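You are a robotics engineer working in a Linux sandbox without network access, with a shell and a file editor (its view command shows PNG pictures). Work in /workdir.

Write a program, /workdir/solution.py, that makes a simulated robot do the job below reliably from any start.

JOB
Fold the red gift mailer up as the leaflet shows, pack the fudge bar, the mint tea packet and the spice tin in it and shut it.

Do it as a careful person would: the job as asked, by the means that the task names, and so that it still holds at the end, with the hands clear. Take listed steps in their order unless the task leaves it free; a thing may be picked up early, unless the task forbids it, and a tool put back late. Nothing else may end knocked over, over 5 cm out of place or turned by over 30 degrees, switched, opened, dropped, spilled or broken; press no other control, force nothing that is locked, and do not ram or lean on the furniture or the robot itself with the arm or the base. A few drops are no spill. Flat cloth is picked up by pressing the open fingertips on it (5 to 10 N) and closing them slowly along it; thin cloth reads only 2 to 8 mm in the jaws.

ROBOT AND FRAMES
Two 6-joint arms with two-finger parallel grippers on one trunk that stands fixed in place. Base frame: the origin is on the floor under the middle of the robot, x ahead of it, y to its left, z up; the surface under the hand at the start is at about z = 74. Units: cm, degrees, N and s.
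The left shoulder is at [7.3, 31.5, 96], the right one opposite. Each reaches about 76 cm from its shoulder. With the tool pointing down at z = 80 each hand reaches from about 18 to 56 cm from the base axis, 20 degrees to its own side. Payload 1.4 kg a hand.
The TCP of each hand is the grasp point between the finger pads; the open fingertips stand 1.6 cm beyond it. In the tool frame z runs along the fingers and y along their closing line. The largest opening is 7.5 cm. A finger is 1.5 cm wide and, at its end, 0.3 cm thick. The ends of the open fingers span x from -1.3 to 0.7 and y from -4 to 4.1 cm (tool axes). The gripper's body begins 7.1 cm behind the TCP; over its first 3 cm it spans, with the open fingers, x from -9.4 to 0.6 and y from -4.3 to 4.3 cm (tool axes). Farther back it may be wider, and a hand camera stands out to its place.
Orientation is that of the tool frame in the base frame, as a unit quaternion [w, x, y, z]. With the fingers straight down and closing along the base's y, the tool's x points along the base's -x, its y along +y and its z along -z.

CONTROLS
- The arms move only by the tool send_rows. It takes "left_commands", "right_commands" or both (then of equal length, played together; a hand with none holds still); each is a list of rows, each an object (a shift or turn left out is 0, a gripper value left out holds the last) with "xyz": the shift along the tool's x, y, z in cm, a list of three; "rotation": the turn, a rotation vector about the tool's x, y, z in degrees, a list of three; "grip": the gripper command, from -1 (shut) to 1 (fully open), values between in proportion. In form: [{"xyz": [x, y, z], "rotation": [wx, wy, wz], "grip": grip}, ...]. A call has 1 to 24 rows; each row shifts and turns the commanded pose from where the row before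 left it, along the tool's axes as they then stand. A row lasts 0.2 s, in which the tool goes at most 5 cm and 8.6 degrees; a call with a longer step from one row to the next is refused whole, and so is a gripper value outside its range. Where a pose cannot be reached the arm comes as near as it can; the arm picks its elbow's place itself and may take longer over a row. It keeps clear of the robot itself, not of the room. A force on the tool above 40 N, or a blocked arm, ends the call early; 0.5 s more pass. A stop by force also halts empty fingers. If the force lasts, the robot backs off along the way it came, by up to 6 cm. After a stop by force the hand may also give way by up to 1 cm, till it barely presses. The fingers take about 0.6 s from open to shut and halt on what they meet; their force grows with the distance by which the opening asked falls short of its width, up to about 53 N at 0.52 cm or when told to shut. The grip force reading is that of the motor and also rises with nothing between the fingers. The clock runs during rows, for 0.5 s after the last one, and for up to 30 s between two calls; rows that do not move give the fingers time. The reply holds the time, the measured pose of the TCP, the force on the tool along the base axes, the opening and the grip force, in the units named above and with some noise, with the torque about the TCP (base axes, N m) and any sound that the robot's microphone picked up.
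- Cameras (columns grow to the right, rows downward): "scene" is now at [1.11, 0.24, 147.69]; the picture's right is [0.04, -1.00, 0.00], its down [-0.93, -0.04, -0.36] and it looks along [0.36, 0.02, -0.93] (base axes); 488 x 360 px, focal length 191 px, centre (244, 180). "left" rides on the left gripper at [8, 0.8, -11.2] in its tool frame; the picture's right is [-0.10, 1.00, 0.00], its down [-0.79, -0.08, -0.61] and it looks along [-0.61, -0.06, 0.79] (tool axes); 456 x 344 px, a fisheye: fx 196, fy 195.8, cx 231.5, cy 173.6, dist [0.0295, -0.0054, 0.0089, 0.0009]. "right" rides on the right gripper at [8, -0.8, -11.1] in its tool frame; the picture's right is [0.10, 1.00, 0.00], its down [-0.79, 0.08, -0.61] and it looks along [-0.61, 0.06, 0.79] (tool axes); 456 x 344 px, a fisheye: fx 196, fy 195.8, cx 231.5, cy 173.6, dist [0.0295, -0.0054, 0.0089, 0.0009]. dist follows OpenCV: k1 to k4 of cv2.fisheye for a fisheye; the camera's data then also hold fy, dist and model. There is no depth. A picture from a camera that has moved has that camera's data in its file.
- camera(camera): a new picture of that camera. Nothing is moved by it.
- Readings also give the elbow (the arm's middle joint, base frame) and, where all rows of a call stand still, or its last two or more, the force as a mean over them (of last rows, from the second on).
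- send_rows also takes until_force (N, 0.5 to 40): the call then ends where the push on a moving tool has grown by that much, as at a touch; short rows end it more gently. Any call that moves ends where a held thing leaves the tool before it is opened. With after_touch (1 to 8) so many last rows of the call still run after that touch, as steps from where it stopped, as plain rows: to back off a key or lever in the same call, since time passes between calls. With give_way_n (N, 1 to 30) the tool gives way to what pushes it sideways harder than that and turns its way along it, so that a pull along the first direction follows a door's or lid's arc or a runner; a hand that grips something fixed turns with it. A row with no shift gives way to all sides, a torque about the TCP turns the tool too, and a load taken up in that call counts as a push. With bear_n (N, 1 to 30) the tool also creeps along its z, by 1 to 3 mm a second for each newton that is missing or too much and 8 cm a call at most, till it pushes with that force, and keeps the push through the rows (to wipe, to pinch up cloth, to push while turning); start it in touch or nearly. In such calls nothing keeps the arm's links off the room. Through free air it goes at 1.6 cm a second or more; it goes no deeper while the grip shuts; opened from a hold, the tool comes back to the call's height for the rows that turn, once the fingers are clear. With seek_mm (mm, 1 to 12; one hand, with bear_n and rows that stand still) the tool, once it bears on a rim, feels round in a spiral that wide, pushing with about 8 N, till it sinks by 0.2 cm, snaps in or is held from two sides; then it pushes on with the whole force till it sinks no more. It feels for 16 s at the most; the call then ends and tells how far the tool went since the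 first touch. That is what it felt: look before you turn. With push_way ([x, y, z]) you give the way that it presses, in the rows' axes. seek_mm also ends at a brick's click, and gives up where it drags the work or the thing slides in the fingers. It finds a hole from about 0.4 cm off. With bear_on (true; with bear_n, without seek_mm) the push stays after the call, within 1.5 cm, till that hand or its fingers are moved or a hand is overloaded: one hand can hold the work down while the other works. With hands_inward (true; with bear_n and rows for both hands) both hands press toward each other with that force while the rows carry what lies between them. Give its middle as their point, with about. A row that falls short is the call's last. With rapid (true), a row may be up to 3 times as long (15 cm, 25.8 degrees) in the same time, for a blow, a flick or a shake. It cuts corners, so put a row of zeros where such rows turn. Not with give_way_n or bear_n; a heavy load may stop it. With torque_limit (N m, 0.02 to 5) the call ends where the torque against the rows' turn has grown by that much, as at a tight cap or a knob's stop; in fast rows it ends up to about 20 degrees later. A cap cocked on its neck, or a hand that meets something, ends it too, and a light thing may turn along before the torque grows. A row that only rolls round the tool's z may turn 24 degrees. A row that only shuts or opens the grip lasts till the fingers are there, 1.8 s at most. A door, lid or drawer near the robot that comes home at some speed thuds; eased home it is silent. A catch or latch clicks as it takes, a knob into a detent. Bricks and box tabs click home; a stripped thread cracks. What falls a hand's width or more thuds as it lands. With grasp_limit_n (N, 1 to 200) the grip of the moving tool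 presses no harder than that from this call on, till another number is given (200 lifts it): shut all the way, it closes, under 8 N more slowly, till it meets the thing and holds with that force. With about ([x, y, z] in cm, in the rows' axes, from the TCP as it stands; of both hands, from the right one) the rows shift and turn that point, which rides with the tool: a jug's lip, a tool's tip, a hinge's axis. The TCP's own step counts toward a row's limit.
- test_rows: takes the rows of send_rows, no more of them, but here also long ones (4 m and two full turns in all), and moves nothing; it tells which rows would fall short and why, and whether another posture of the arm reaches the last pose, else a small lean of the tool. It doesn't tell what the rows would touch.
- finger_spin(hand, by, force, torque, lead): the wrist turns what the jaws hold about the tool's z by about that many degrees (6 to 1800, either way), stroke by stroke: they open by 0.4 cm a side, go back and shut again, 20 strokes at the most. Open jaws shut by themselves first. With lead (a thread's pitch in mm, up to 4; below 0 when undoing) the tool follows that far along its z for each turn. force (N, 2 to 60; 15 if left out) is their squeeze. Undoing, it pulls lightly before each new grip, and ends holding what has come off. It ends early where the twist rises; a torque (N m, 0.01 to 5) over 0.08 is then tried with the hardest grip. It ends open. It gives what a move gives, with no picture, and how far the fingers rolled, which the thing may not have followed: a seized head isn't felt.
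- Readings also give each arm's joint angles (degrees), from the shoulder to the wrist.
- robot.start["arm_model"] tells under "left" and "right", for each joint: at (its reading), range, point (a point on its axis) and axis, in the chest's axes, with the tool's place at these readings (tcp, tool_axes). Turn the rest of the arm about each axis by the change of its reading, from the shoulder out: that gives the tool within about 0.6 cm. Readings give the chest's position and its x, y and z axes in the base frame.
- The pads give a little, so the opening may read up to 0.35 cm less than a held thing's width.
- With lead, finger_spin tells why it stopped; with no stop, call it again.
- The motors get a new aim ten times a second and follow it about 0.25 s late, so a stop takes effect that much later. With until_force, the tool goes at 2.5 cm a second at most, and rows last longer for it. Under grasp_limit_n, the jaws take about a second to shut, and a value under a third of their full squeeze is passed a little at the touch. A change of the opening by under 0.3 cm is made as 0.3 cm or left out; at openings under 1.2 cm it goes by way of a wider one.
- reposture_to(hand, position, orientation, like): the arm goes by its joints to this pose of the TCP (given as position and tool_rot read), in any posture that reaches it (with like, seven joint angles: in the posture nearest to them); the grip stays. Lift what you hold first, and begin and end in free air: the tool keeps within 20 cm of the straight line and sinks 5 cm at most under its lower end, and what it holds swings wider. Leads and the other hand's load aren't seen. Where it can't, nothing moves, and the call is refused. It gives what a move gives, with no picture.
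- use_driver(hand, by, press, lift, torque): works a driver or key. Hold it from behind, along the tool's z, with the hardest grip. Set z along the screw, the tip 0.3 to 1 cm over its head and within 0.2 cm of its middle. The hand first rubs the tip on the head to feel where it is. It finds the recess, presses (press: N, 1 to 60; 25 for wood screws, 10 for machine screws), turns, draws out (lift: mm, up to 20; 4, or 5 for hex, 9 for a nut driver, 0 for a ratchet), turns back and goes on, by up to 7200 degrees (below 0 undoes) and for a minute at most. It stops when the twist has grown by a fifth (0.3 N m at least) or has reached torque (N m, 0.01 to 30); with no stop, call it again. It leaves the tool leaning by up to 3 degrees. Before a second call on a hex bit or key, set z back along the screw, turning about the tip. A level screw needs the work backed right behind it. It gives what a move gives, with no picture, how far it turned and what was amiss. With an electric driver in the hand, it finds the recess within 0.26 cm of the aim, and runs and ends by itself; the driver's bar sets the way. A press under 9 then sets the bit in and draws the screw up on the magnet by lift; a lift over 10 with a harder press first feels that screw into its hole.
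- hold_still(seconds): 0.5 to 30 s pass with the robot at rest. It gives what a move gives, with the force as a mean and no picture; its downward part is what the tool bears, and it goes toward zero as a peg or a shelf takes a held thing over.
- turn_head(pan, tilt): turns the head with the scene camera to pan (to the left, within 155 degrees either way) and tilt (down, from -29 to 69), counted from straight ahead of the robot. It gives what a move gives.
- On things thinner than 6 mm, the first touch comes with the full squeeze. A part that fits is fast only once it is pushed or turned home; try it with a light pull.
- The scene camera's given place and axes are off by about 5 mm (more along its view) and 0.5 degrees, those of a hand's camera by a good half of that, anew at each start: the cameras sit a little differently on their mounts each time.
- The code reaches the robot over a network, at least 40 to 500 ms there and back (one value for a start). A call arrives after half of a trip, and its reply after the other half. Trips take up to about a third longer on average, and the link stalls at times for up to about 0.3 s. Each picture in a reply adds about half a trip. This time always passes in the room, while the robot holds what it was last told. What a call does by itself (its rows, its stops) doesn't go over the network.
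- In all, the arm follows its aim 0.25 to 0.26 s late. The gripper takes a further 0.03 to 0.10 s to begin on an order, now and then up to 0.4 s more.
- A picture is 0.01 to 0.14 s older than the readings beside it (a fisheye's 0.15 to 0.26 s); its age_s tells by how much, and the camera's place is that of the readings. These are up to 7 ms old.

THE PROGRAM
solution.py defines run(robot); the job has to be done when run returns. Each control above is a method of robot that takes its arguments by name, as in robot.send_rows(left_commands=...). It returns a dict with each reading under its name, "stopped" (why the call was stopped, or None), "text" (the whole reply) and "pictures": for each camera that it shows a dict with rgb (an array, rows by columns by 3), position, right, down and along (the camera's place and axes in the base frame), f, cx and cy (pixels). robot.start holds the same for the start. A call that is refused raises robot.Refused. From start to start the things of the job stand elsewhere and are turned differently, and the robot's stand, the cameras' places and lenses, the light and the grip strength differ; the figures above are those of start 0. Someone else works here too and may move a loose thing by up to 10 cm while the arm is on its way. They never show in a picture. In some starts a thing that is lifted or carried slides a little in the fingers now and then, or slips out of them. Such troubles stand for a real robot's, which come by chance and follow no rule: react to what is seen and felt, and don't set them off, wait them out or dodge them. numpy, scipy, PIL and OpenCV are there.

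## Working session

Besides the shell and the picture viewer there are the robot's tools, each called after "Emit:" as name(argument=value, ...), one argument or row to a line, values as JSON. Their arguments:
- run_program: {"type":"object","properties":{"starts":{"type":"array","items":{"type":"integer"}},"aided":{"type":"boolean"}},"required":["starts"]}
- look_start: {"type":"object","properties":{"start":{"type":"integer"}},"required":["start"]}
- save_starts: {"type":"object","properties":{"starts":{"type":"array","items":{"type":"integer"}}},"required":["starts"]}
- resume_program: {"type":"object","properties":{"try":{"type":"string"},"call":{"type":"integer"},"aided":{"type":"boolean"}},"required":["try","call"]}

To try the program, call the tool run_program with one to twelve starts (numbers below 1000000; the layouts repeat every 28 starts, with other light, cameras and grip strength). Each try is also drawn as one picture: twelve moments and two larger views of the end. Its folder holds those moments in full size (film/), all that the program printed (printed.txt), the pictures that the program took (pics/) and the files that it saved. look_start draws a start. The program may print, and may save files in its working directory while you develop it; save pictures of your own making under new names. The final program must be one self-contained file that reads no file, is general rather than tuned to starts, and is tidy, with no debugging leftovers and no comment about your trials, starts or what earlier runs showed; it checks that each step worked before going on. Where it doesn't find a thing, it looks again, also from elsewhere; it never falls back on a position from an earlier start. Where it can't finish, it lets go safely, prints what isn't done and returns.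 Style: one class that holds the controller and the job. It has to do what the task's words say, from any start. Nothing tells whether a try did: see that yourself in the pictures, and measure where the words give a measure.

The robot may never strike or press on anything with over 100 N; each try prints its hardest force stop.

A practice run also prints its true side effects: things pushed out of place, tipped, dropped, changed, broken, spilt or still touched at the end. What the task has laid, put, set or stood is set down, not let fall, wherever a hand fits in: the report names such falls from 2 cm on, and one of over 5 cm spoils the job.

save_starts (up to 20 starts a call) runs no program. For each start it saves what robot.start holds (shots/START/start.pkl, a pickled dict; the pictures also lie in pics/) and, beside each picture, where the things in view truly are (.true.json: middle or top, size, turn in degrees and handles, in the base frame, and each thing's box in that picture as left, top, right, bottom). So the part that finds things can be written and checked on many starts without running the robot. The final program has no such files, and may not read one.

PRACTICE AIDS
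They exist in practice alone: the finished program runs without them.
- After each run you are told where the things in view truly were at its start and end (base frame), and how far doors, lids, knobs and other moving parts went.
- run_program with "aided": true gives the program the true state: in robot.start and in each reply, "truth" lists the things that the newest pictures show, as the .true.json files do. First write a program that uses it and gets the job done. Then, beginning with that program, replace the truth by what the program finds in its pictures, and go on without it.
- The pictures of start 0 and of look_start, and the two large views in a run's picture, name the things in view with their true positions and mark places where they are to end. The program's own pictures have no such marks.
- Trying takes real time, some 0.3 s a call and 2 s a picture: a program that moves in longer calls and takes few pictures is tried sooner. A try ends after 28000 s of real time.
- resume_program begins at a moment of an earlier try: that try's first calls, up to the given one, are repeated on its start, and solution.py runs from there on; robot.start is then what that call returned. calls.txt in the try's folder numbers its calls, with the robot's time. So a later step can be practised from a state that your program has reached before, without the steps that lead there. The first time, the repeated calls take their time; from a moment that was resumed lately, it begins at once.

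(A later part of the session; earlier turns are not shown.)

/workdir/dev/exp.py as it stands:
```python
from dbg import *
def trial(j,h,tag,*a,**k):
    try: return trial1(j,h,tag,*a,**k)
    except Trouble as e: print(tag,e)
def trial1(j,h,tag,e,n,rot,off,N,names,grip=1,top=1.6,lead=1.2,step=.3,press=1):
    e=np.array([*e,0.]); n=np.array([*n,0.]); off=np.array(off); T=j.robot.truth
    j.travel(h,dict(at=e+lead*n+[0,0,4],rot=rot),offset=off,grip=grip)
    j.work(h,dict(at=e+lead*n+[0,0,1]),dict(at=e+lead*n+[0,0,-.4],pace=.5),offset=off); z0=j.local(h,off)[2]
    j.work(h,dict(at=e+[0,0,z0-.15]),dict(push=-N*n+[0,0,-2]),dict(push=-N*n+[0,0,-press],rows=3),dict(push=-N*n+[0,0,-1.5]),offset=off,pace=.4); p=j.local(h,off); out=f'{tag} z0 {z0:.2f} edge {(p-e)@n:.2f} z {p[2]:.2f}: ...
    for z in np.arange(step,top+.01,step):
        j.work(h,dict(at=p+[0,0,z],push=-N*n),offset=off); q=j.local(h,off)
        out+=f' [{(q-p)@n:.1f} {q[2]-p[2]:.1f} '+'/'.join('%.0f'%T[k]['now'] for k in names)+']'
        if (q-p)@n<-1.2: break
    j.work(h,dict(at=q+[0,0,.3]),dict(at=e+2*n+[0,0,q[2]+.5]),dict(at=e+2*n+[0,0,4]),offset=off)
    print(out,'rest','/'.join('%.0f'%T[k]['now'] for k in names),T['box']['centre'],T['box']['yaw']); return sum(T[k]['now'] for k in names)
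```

```bash
cd /workdir; cat solution.py; wc -l src/*.py dev/dbg.py dev/exp.py; cat src/00_head.py src/10_arm.py
```

```text
import sys; sys.path.insert(0,'/workdir/dev')
from exp import *
def job(j):
    h='right'; T=j.robot.truth; rot=aim(-90,0,-21)
    def st(tag):
        o,t,i=(T['right '+k]['now'] for k in('outer','top','inner')); x=9.33+7.3*np.cos(np.radians(o))+.68*np.cos(np.radians(o+t))+7.39*np.cos(np.radians(o+t+i))
        print(f"{tag} w{j.reading['right_gripper_width']} f{j.reading['right_finger_force']} {o} {t} {i} tab {x:.2f} at",j.local(h).round(1),j.reading.get('heard',''))
    st('start')
    j.travel(h,dict(at=(9,-2,11),rot=rot),grip=-.3)
    for pinch in (5,10,16):
        j.work(h,dict(at=(8.8,-1.3,3.6),pace=1.5)); st('down')
        j.set_grip(h,-1,grasp_limit_n=pinch); st(f'pinch {pinch}'); j.wait(1); st('wait')
        for f in (8,14,20,26):
            if j.local(h)[2]>1.8: j.work(h,dict(at=(8.8,-1.3,3.6),push=(0,0,-f),rows=3)); st(f'  push {f}')
        j.work(h,dict(at=j.local(h),rows=2)); st('relax')
        j.set_grip(h,-.3,grasp_limit_n=200); st('open')
        if T['right top']['now']>72.5: break
    x=j.local(h)[0]+.1
    j.work(h, dict(at=(x, -1.3, 9.5)), dict(at=(x, -.5, 9.5), grip=-1, rows=4), dict(at=(x, -.5, 7.8), pace=.6))
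    for f in (8,14,20,26): j.work(h,dict(push=(0,0,-f),rows=3)); st(f'press {f}')
    j.work(h, dict(at=(x, -.5, 8)), dict(at=(x + 1, -1.5, 11))); st('end')
def run(robot): main(robot,job)
   182 src/00_head.py
   213 src/10_arm.py
   330 src/20_see.py
    84 src/25_table.py
    89 src/30_start.py
   129 src/35_push.py
   342 src/40_fold.py
   180 src/50_pack.py
    94 src/60_shut.py
    94 src/70_job.py
   125 dev/dbg.py
    15 dev/exp.py
  1877 total
"""Folds the red gift mailer, packs the three treats in it and shuts it.

Lengths are in cm, forces in N and angles in degrees (joints in radians). The mailer's frame has its
origin under the middle of the base, x to the right and y toward the lid. Moves are written for the
right hand and mirrored for the left one.
"""
import re

import cv2
import numpy as np
from scipy.ndimage import gaussian_filter1d, map_coordinates
from scipy.spatial.transform import Rotation

HANDS = ('left', 'right')
SIDE = {'left': -1, 'right': 1}
OTHER = {'left': 'right', 'right': 'left'}
TABLE = 74.0
CARD = 0.3
BOX_PLACE = np.array([38.5, 0.])
UP = np.array([0., 0., 1.])

# Half the length and width of each treat, and their common height.
TREATS = {'fudge bar': (4.25, 2.1), 'mint tea packet': (3.5, 2.4), 'spice tin': (2.7, 2.7)}
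THICK = 1.8
# Their places in the box (x and level), and their tints there, as against the wood of the table.
PACKED_AT = {'fudge bar': (-2.8, CARD), 'mint tea packet': (2.9, CARD), 'spice tin': (0, CARD + THICK)}
PACKED_TINTS = {'fudge bar': (0, -.17), 'mint tea packet': (-.4, .28), 'spice tin': (.13, .42)}

# The six moving joints: servo stiffness (N cm / rad), friction band, sag, backlash and give under load.
JOINTS = [0, 1, 3, 4, 5, 6]
STIFFNESS = np.array([8000, 8000, 8000, 1050, 1050, 1050.])
FRICTION = np.radians([0.32, 0.46, 0.36, 0.45, 0.62, 0.5])
LOAD_FRICTION = 0.13
SAG = np.radians([0, -0.1, -0.25, 0.1, 0, 0])
BACKLASH = np.radians([0.16, 0.06, 0.03, 0.04, 0.08, 0.05])
GIVE = np.radians([0.05, 0.04, 0.08, 0.5, 0.5, 0.5]) / 100
CHEST = np.array([0, 0, 92]), np.array([15, 40, 8])
TIP = np.array([-0.05, 0, 1.6])
NOSE = np.array([0.4, 0, 1.5])
NEAR_PAD = np.array([0.2, 3.75, 1.55])
FAR_PAD = np.array([0.6, -3.75, 1.55])
WEDGE = np.array([0.4, 1.9, 1.5])

# Panels: name -> (parent, a point of the crease, its axis, outline on the flat blank).
def _mirrored(points):
    return [(-x, y) for x, y in reversed(points)]


def _whole(half):
    return half + _mirrored(half)


PANELS = {
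    'base': (None, None, None, _whole([(9.33, -5.65), (9.33, 5.65)])),
    'front': ('base', (0, -5.65), (-1, 0), _whole([(.4, -12.03), (.87, -12.45), (1, -12.95), (9, -12.95), (9, -5.65)])),
    'back': ('base', (0, 5.65), (1, 0), _whole([(9, 5.65), (9, 12.95)])),
    'lid': ('back', (0, 12.95), (1, 0), _whole([(8.19, 12.95), (8.19, 23.91)])),
    'flap': ('lid', (0, 23.91), (1, 0), _whole([(7.48, 23.91), (7.48, 28.4), (7.27, 29.3), (6.8, 29.95), (6.15, 30.42),
                                               (5.3, 30.58)])),
}
_EAR = [(9, 5.85), (13.7, 5.85), (14.05, 6.2), (14.05, 11.08), (11.6, 12.52), (9, 12.7)]
for _hand, _s in SIDE.items():
    for _name, _parent, _x, _outline in (
            ('front ear', 'front', 9, [(x, -y) for x, y in reversed(_EAR)]),
            ('back ear', 'back', 9, _EAR),
            ('wing', 'lid', 8.19, [(8.19, 13.15), (10, 13.63), (11.75, 14.88), (13.3, 16.55), (14.34, 17.95),
                                   (14.34, 21.18), (8.19, 23.38)]),
            ('outer', 'base', 9.33, [(9.33, -5.76), (16.63, -5.76), (16.63, 5.76), (9.33, 5.76)]),
            ('top', _hand + ' outer', 16.63, [(16.63, -5.35), (17.31, -5.33), (17.31, 5.33), (16.63, 5.35)]),
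            ('inner', _hand + ' top', 17.31, [(17.31, -5.33), (24.2, -5.05), (24.2, 5.05), (17.31, 5.33)])):
        PANELS[f'{_hand} {_name}'] = (_parent, (_s * _x, 0), (0, -_s), _outline if _s > 0 else _mirrored(_outline))
NAMES = list(PANELS)

# Places where a finger can push the flat blank's right half, with the way into the card; and how the blank slides.
PUSH_PLACES = ([((24.2, y), 180) for y in (-2.7, 0, 2.7)] + [((x, 5.2), -90) for x in (17, 21.5)]
               + [((x, -5.2), 90) for x in (17, 21.5)] + [((x, -12.95), 90) for x in (3, 7.5)]
               + [((14.05, -8.6), 180), ((14.05, 8.6), 180), ((14.34, 19.5), 180), ((11.5, 22.2), -110),
                  ((7.48, 26.5), 180), ((2.5, 30.58), -90)])
SLIDE_CENTRE = 6.2j
SLIDE_RADIUS = 15.

# Edges of an open finger that its own camera sees against the table (tool frame, the finger at +y).
FINGER_EDGES = [[(0.7, 4.01, 1.2), (0.7, 4.4, -1.0)], [(0.7, 4.76, -2.0), (0.7, 5.89, -4.7)],
                [(-0.2, 3.75, 1.56), (-0.7, 3.75, 1.31)], [(-1.37, 3.75, 0.6), (-3.17, 3.75, -2.2)]]

# Layout of the estimate: mailer pose, crease angles, and the errors of the arms and the cameras.
POSE = slice(0, 6)
CREASE = {name: 5 + i for i, name in enumerate(NAMES) if i}
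OFFSET = {'left': slice(22, 28), 'right': slice(28, 34)}
MOUNT = {'left': slice(34, 40), 'right': slice(40, 46), 'scene': slice(46, 52)}
LENS = {'left': 52, 'right': 53, 'scene': 54}
SIZE = 55


class Trouble(Exception):
    """A step can't go on as planned."""


def unit(v):
    v = np.asarray(v, float)
    return v / (np.linalg.norm(v, axis=-1, keepdims=True) + 1e-12)


def cross(a, b):
    return np.stack([a[..., 1] * b[..., 2] - a[..., 2] * b[..., 1], a[..., 2] * b[..., 0] - a[..., 0] * b[..., 2],
                     a[..., 0] * b[..., 1] - a[..., 1] * b[..., 0]], -1)


def turn(v):
    """Rotation matrix of a rotation vector in radians."""
    return cv2.Rodrigues(np.asarray(v, float))[0]


def turn_of(matrix):
    return Rotation.from_matrix(matrix).as_rotvec()


def about(axis, degrees):
    return turn(np.radians(degrees) * np.asarray(axis, float))


def heading(degrees):
    return np.array([np.cos(np.radians(degrees)), np.sin(np.radians(degrees)), 0.])


def aim(camera, out=0., back=0.):
    """Fingers down with the camera toward an azimuth, then the wrist leaned toward +x (out) and +y (back)."""
    x = heading(camera)
    return about((-1, 0, 0), back) @ about((0, 1, 0), out) @ np.column_stack([x, cross(-UP, x), -UP])


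def leaning(camera, lean):
    """Fingers down with the camera toward an azimuth, and the wrist leaned that way too."""
    return about(heading(camera + 90), lean) @ aim(camera)


def bent(panel, point, **angles):
    """Place and axes of a point of the flat blank's right half, with creases folded by some degrees."""
    name = panel if panel in PANELS else 'right ' + panel.replace('_', ' ')
    point, axes = np.asarray(point, float), np.eye(3)
    while name != 'base':
        parent, pivot, axis, _ = PANELS[name]
        rot = about([*axis, 0], angles.get(name.replace('right ', '').replace(' ', '_'), 0))
        pivot = np.array([*pivot, CARD / 2])
        point, axes, name = pivot + rot @ (point - pivot), rot @ axes, parent
    return point, axes


def sample(image, pixels):
    return map_coordinates(image, [pixels[..., 1], pixels[..., 0]], order=1, mode='nearest')


class MailerJob:
    def __init__(self, robot):
        self.robot = robot
        self.reading = robot.start
        chest = np.array(robot.start['chest position'], float)
        self.arms = {}
        for hand in HANDS:
            model = robot.start['arm_model'][hand]
            self.arms[hand] = dict(
                at=np.radians(model['at'])[JOINTS], limits=np.radians(model['range'])[JOINTS],
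                points=np.array(model['point'])[JOINTS] + chest, axes=unit(np.array(model['axis'])[JOINTS]),
                tcp=np.array(model['tcp']) + chest, tool=Rotation.from_matrix(np.array(model['tool_axes']).T).as_matrix())
        self.x = np.zeros(SIZE)
        spread = np.zeros(SIZE)
        spread[:22] = 1e-3
        for hand in HANDS:
            spread[OFFSET[hand]] = np.radians([.6, .5, .5, 2, 2, 2])
            spread[MOUNT[hand]] = [.3] * 3 + [.007] * 3
        spread[MOUNT['scene']] = [.6] * 3 + [.01] * 3
        spread[list(LENS.values())] = .005
        self.cov = np.diag(spread ** 2)
        self.drift = {hand: np.zeros(6) for hand in HANDS}
        self.last_way = {hand: np.zeros(6) for hand in HANDS}
        self.commanded, self.goal, self.force, self.pinned, self.treats = {}, {}, {}, {}, {}
        self.unsettled, self.done, self.clicks, self.front_holder = set(), set(), 0, None
        self.edge = self.leaflet_map = self.blank_place = None
        for hand in HANDS:
            self.settle(hand)
        self.build_model()

    # ---------------------------------------------------------------- arms

    def chain(self, hand, q):
        """Tool position and axes, and the joints' points and axes, at joint angles q."""
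        arm = self.arms[hand]
        rot, shift, points, axes = np.eye(3), np.zeros(3), np.empty((6, 3)), np.empty((6, 3))
        for i in range(6):
            points[i], axes[i] = rot @ arm['points'][i] + shift, rot @ arm['axes'][i]
            rot = rot @ turn(arm['axes'][i] * (q[i] - arm['at'][i]))
            shift = points[i] - rot @ arm['points'][i]
        return rot @ arm['tcp'] + shift, rot @ arm['tool'], points, axes

    def solve(self, hand, position, rot, q):
        """Joint angles near q for a tool pose, and how far they miss it."""
        limits = self.arms[hand]['limits']
        for _ in range(40):
            p, r, points, axes = self.chain(hand, q)
            miss = np.r_[position - p, 20 * turn_of(rot @ r.T)]
            if np.abs(miss).max() < 3e-3:
                break
            jac = np.hstack([cross(axes, p - points), 20 * axes])
            step = np.linalg.solve(jac @ jac.T + .5 * np.eye(6), jac @ miss)
            q = np.clip(q + step * min(1, .4 / np.abs(step).max()), limits[:, 0] + .01, limits[:, 1] - .01)
        return q, np.abs(miss).max()

    def read_pose(self, hand):
        w, x, y, z = self.reading[hand + '_tool_rot']
        return np.array(self.reading[hand + '_position'], float), Rotation.from_quat([x, y, z, w]).as_matrix()

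    def read_joints(self, hand):
        return self.solve(hand, *self.read_pose(hand), np.radians(self.reading[hand + '_joint angles'])[JOINTS])[0]

    def weight(self, hand, q):
        """The torque of the arm's own weight on its joints."""
        p, rot, points, axes = self.chain(hand, q)
        masses = [(points[1:3].mean(0), 14, 1), (points[2:4].mean(0), 10, 2), (points[3:5].mean(0), 4, 3),
                  (p + rot @ [-3, 0, -12], 10, 5)]
        return sum((np.arange(6) <= last) * cross(axes, at - points)[:, 2] * -weight for at, weight, last in masses)

    def compliance(self, hand, q, offset):
        """How many cm a tool point yields to each newton on it."""
        p, rot, points, axes = self.chain(hand, q)
        levers = cross(axes, p + rot @ offset - points)
        return levers.T * (1 / STIFFNESS + GIVE) @ levers

    def bend(self, hand, q):
        """What backlash and the arm's own weight add to the joint angles that the motors read."""
        return GIVE * (self.weight(hand, q) - [0, 780, 440, 37, 0, 0]) - BACKLASH * self.last_way[hand]

    def joint_error(self, hand, q):
        return self.x[OFFSET[hand]] + self.drift[hand] + self.bend(hand, q)

    def joints(self, hand):
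        q = self.read_joints(hand)
        return q + self.joint_error(hand, q)

    def point(self, hand, offset=TIP):
        """Where a point of the tool truly is."""
        p, rot = self.chain(hand, self.joints(hand))[:2]
        return p + rot @ offset

    def settle(self, hand):
        """Takes the place where the hand is as the start of its next move."""
        self.commanded[hand] = self.read_pose(hand)
        self.goal[hand] = self.joints(hand)
        self.force[hand] = np.zeros(3)

    def anchor(self, hand):
        """After a move that was cut short, makes sure again of the pose that the robot's rows start from."""
        self.unsettled.discard(hand)
        p, rot = self.commanded[hand]
        x, y, z, w = Rotation.from_matrix(rot).as_quat()
        try:
            self.reading = self.robot.reposture_to(hand=hand, position=p.tolist(), orientation=[w, x, y, z],
                                                   like=list(self.reading[hand + '_joint angles']))
        except self.robot.Refused:
            self.unsettled.add(hand)

    def route(self, hand, stops, offset=TIP, pace=2.5, grip=None):
        """Rows (joints, grip, force, offset) that lead a tool point straight through stops in the base frame.

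        A stop may give: at (the point's place), rot, grip, push (force on the surroundings), pace (cm a row), rows,
        and pad (a new offset on a finger pad, which the jaws then open or close to).
        """
        q, force, rows = self.goal[hand], self.force[hand], []
        p, rot = self.chain(hand, q)[:2]
        p = p + rot @ offset
        for stop in stops:
            p1, rot1, offset1 = np.asarray(stop.get('at', p), float), stop.get('rot', rot), stop.get('pad', offset)
            force1, swing = np.asarray(stop.get('push', (0, 0, 0)), float), turn_of(rot.T @ rot1)
            length = max(np.linalg.norm(p1 - p) / stop.get('pace', pace), np.degrees(np.linalg.norm(swing)) / 5,
                         abs(offset1[1] - offset[1]) / .3)
            count = max(stop.get('rows', 1), int(np.ceil(length + np.linalg.norm(force1 - force) / 5 - .05)))
            for t in np.arange(1, count + 1) / count:
                r, point = rot @ turn(swing * t), offset + (offset1 - offset) * t
                q, miss = self.solve(hand, p + (p1 - p) * t - r @ point, r, q)
                if miss > .5:
                    raise Trouble(f'the {hand} hand cannot reach {np.round(p1).tolist()}')
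                jaws = min(abs(point[1]) / 1.875 - 1, 1) if 'pad' in stop else stop.get('grip', grip)
                rows.append((q, jaws, force + (force1 - force) * t, point))
            p, rot, force, offset = p1, rot1, force1, offset1
        return rows

    def command(self, hand, q, force, offset):
        """The pose to ask for, so that the arm stands at q and exerts a force despite its errors and softness."""
        self.last_way[hand] = np.clip(self.last_way[hand] + (q - self.goal[hand]) / np.radians(.15), -1, 1)
        self.goal[hand], self.force[hand] = q, force
        p, rot, points, axes = self.chain(hand, q)
        torque = cross(axes, p + rot @ offset - points) @ force
        friction = FRICTION + LOAD_FRICTION * np.abs(self.weight(hand, q) - torque) / STIFFNESS
        q = q - self.joint_error(hand, q) + SAG + friction * self.last_way[hand] + torque * (1 / STIFFNESS + GIVE)
        limits = self.arms[hand]['limits']
        return self.chain(hand, np.clip(q, limits[:, 0] + .01, limits[:, 1] - .01))[:2]

    def play(self, routes, **options):
        """Runs routes of one or both hands in step."""
        targets = []
        for i in range(max(len(rows) for rows in routes.values())):
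            rows = {hand: rows[min(i, len(rows) - 1)] for hand, rows in routes.items()}
            targets.append({hand: (*self.command(hand, q, force, offset), grip) for hand, (q, grip, force, offset) in rows.items()})
        self.send(targets, **options)

    def send(self, targets, carrying=False, **options):
        """Commands poses and grips in turn. Card that slips from between the fingers doesn't end the move."""
        while targets:
            commands, reached = {hand + '_commands': [] for hand in targets[0]}, [0]
            while len(reached) <= 24 and reached[-1] < len(targets):
                target = targets[reached[-1]]
                steps = {hand: (self.commanded[hand][1].T @ (p - self.commanded[hand][0]), turn_of(self.commanded[hand][1].T @ rot))
                         for hand, (p, rot, _) in target.items()}
                parts = 1 + int(max(max(np.linalg.norm(shift) / 4.9, np.degrees(np.linalg.norm(swing)) / 8.4)
                                    for shift, swing in steps.values()))
                for hand, (shift, swing) in steps.items():
                    row = {'xyz': (shift / parts).tolist(), 'rotation': np.degrees(swing / parts).tolist()}
                    if target[hand][2] is not None:
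                        row['grip'] = float(target[hand][2])
                    commands[hand + '_commands'].append(row)
                    p, rot = self.commanded[hand]
                    self.commanded[hand] = p + rot @ shift / parts, rot @ turn(swing / parts)
                reached.append(reached[-1] + (parts == 1))
            self.reading = self.robot.send_rows(**commands, **options)
            self.clicks += str(self.reading.get('heard')).count('click')
            short = next((f'{key}: {note}' for key, note in self.reading.items() if 'out of reach' in key), '')
            stopped = self.reading['stopped'] or short
            row = re.search(r'row (\d+)', stopped)
            row = min(int(row[1]), len(reached) - 1) if row else len(reached) - 1
            if stopped:
                self.unsettled.update(targets[0])
            if 'left the tool' in stopped and not carrying:
                self.commanded.update({hand: self.read_pose(hand) for hand in targets[0]})
                targets = targets[min(reached[row], len(targets) - 1):]
            elif self.reading['stopped'] or short and row < len(reached) - 1:
                for hand in targets[0]:
                    self.settle(hand)
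                raise Trouble(stopped)
            else:
                targets = targets[reached[-1]:]

    def move(self, hand, *stops, offset=TIP, pace=2.5, grip=None, **options):
        """Moves one hand. If the other one pins the mailer, it takes up most of the sideways push."""
        routes, other = {hand: self.route(hand, stops, offset, pace, grip)}, OTHER[hand]
        if other in self.pinned:
            press, point = self.pinned[other]
            routes[other] = [(self.goal[other], None, press - np.clip(.7 * row[2], -4, 4) * [1, 1, 0], point)
                             for row in routes[hand]]
        self.play(routes, **options)

    def set_grip(self, hand, grip, **options):
        self.send([{hand: (*self.commanded[hand], grip)}], **options)

    def posture(self, hand, at, rot, offset=TIP):
        """Joint angles for a tool pose with the elbow up, or None."""
        p = np.asarray(at, float) - rot @ offset
        wrist = p + rot @ [-4.4, 0, -17] - self.arms[hand]['points'][0]
        for roll in (0, 1.3, -1.3):
            q, miss = self.solve(hand, p, rot, np.array([np.arctan2(wrist[1], wrist[0]), .5, 1.4, .9, 1.57, roll]))
            if miss < .05 and q[2] > .55:
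                return q
        return None

    def can_reach(self, hand, at, rot):
        """Whether the fingertips get to a place with room in the joints and clear of the robot's chest."""
        q = self.posture(hand, at, rot, NOSE)
        if q is None or np.abs(self.arms[hand]['limits'] - q[:, None]).min() < .06:
            return False
        p, rot, points, _ = self.chain(hand, q)
        parts = (p + np.vstack(self.hand_hulls(7.5)) @ rot.T, 2.5), (points[3:], 6.5)
        return all(np.linalg.norm(np.maximum(np.abs(part - CHEST[0]) - CHEST[1], 0), axis=1).min() > gap for part, gap in parts)

    def swing(self, hand, goals, grip=None):
        """Rows that take the arm by its joints through postures, in free air."""
        if hand in self.unsettled:
            self.anchor(hand)
        q, rows = self.goal[hand], []
        for goal in goals:
            poses = [self.chain(hand, q + (goal - q) * t)[:2] for t in np.linspace(0, 1, 6)]
            length = max(max(np.linalg.norm(b[0] - a[0]) / 3.8, np.degrees(np.linalg.norm(turn_of(a[1].T @ b[1]))) / 7)
                         for a, b in zip(poses, poses[1:]))
            count = int(5 * length) + 1
            rows += [(q + (goal - q) * t, grip, np.zeros(3), TIP) for t in np.arange(1, count + 1) / count]
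            q = goal
        return rows

    def hand_hulls(self, width):
        """Corner points of the convex parts of a hand in its tool frame."""
        w = width / 2
        finger = np.array([(.8, 0, 1.6), (-.9, 0, 1.6), (.8, .35, 1.6), (-.9, .35, 1.6), (1, .9, -1.3), (-3.4, .9, -1.3),
                           (1.2, 2.4, -5), (1.2, 2.4, -7.2), (1.2, 0, -7.2), (-9.4, 0, -7.2), (-9.4, 2.4, -7.2)]) + [0, w, 0]
        blocks = [((-9.4, 1.2), (-4.3, 4.3), (-10.1, -6.4)), ((-7.6, -1.2), (-3.2, 3.2), (-22, -10)),
                  ((-1.2, 10.3), (-2.4, 2.4), (-15, -10.5))]
        return [finger, finger * [1, -1, 1]] + [np.array([(x, y, z) for x in xs for y in ys for z in zs], float)
                                                for xs, ys, zs in blocks]
```

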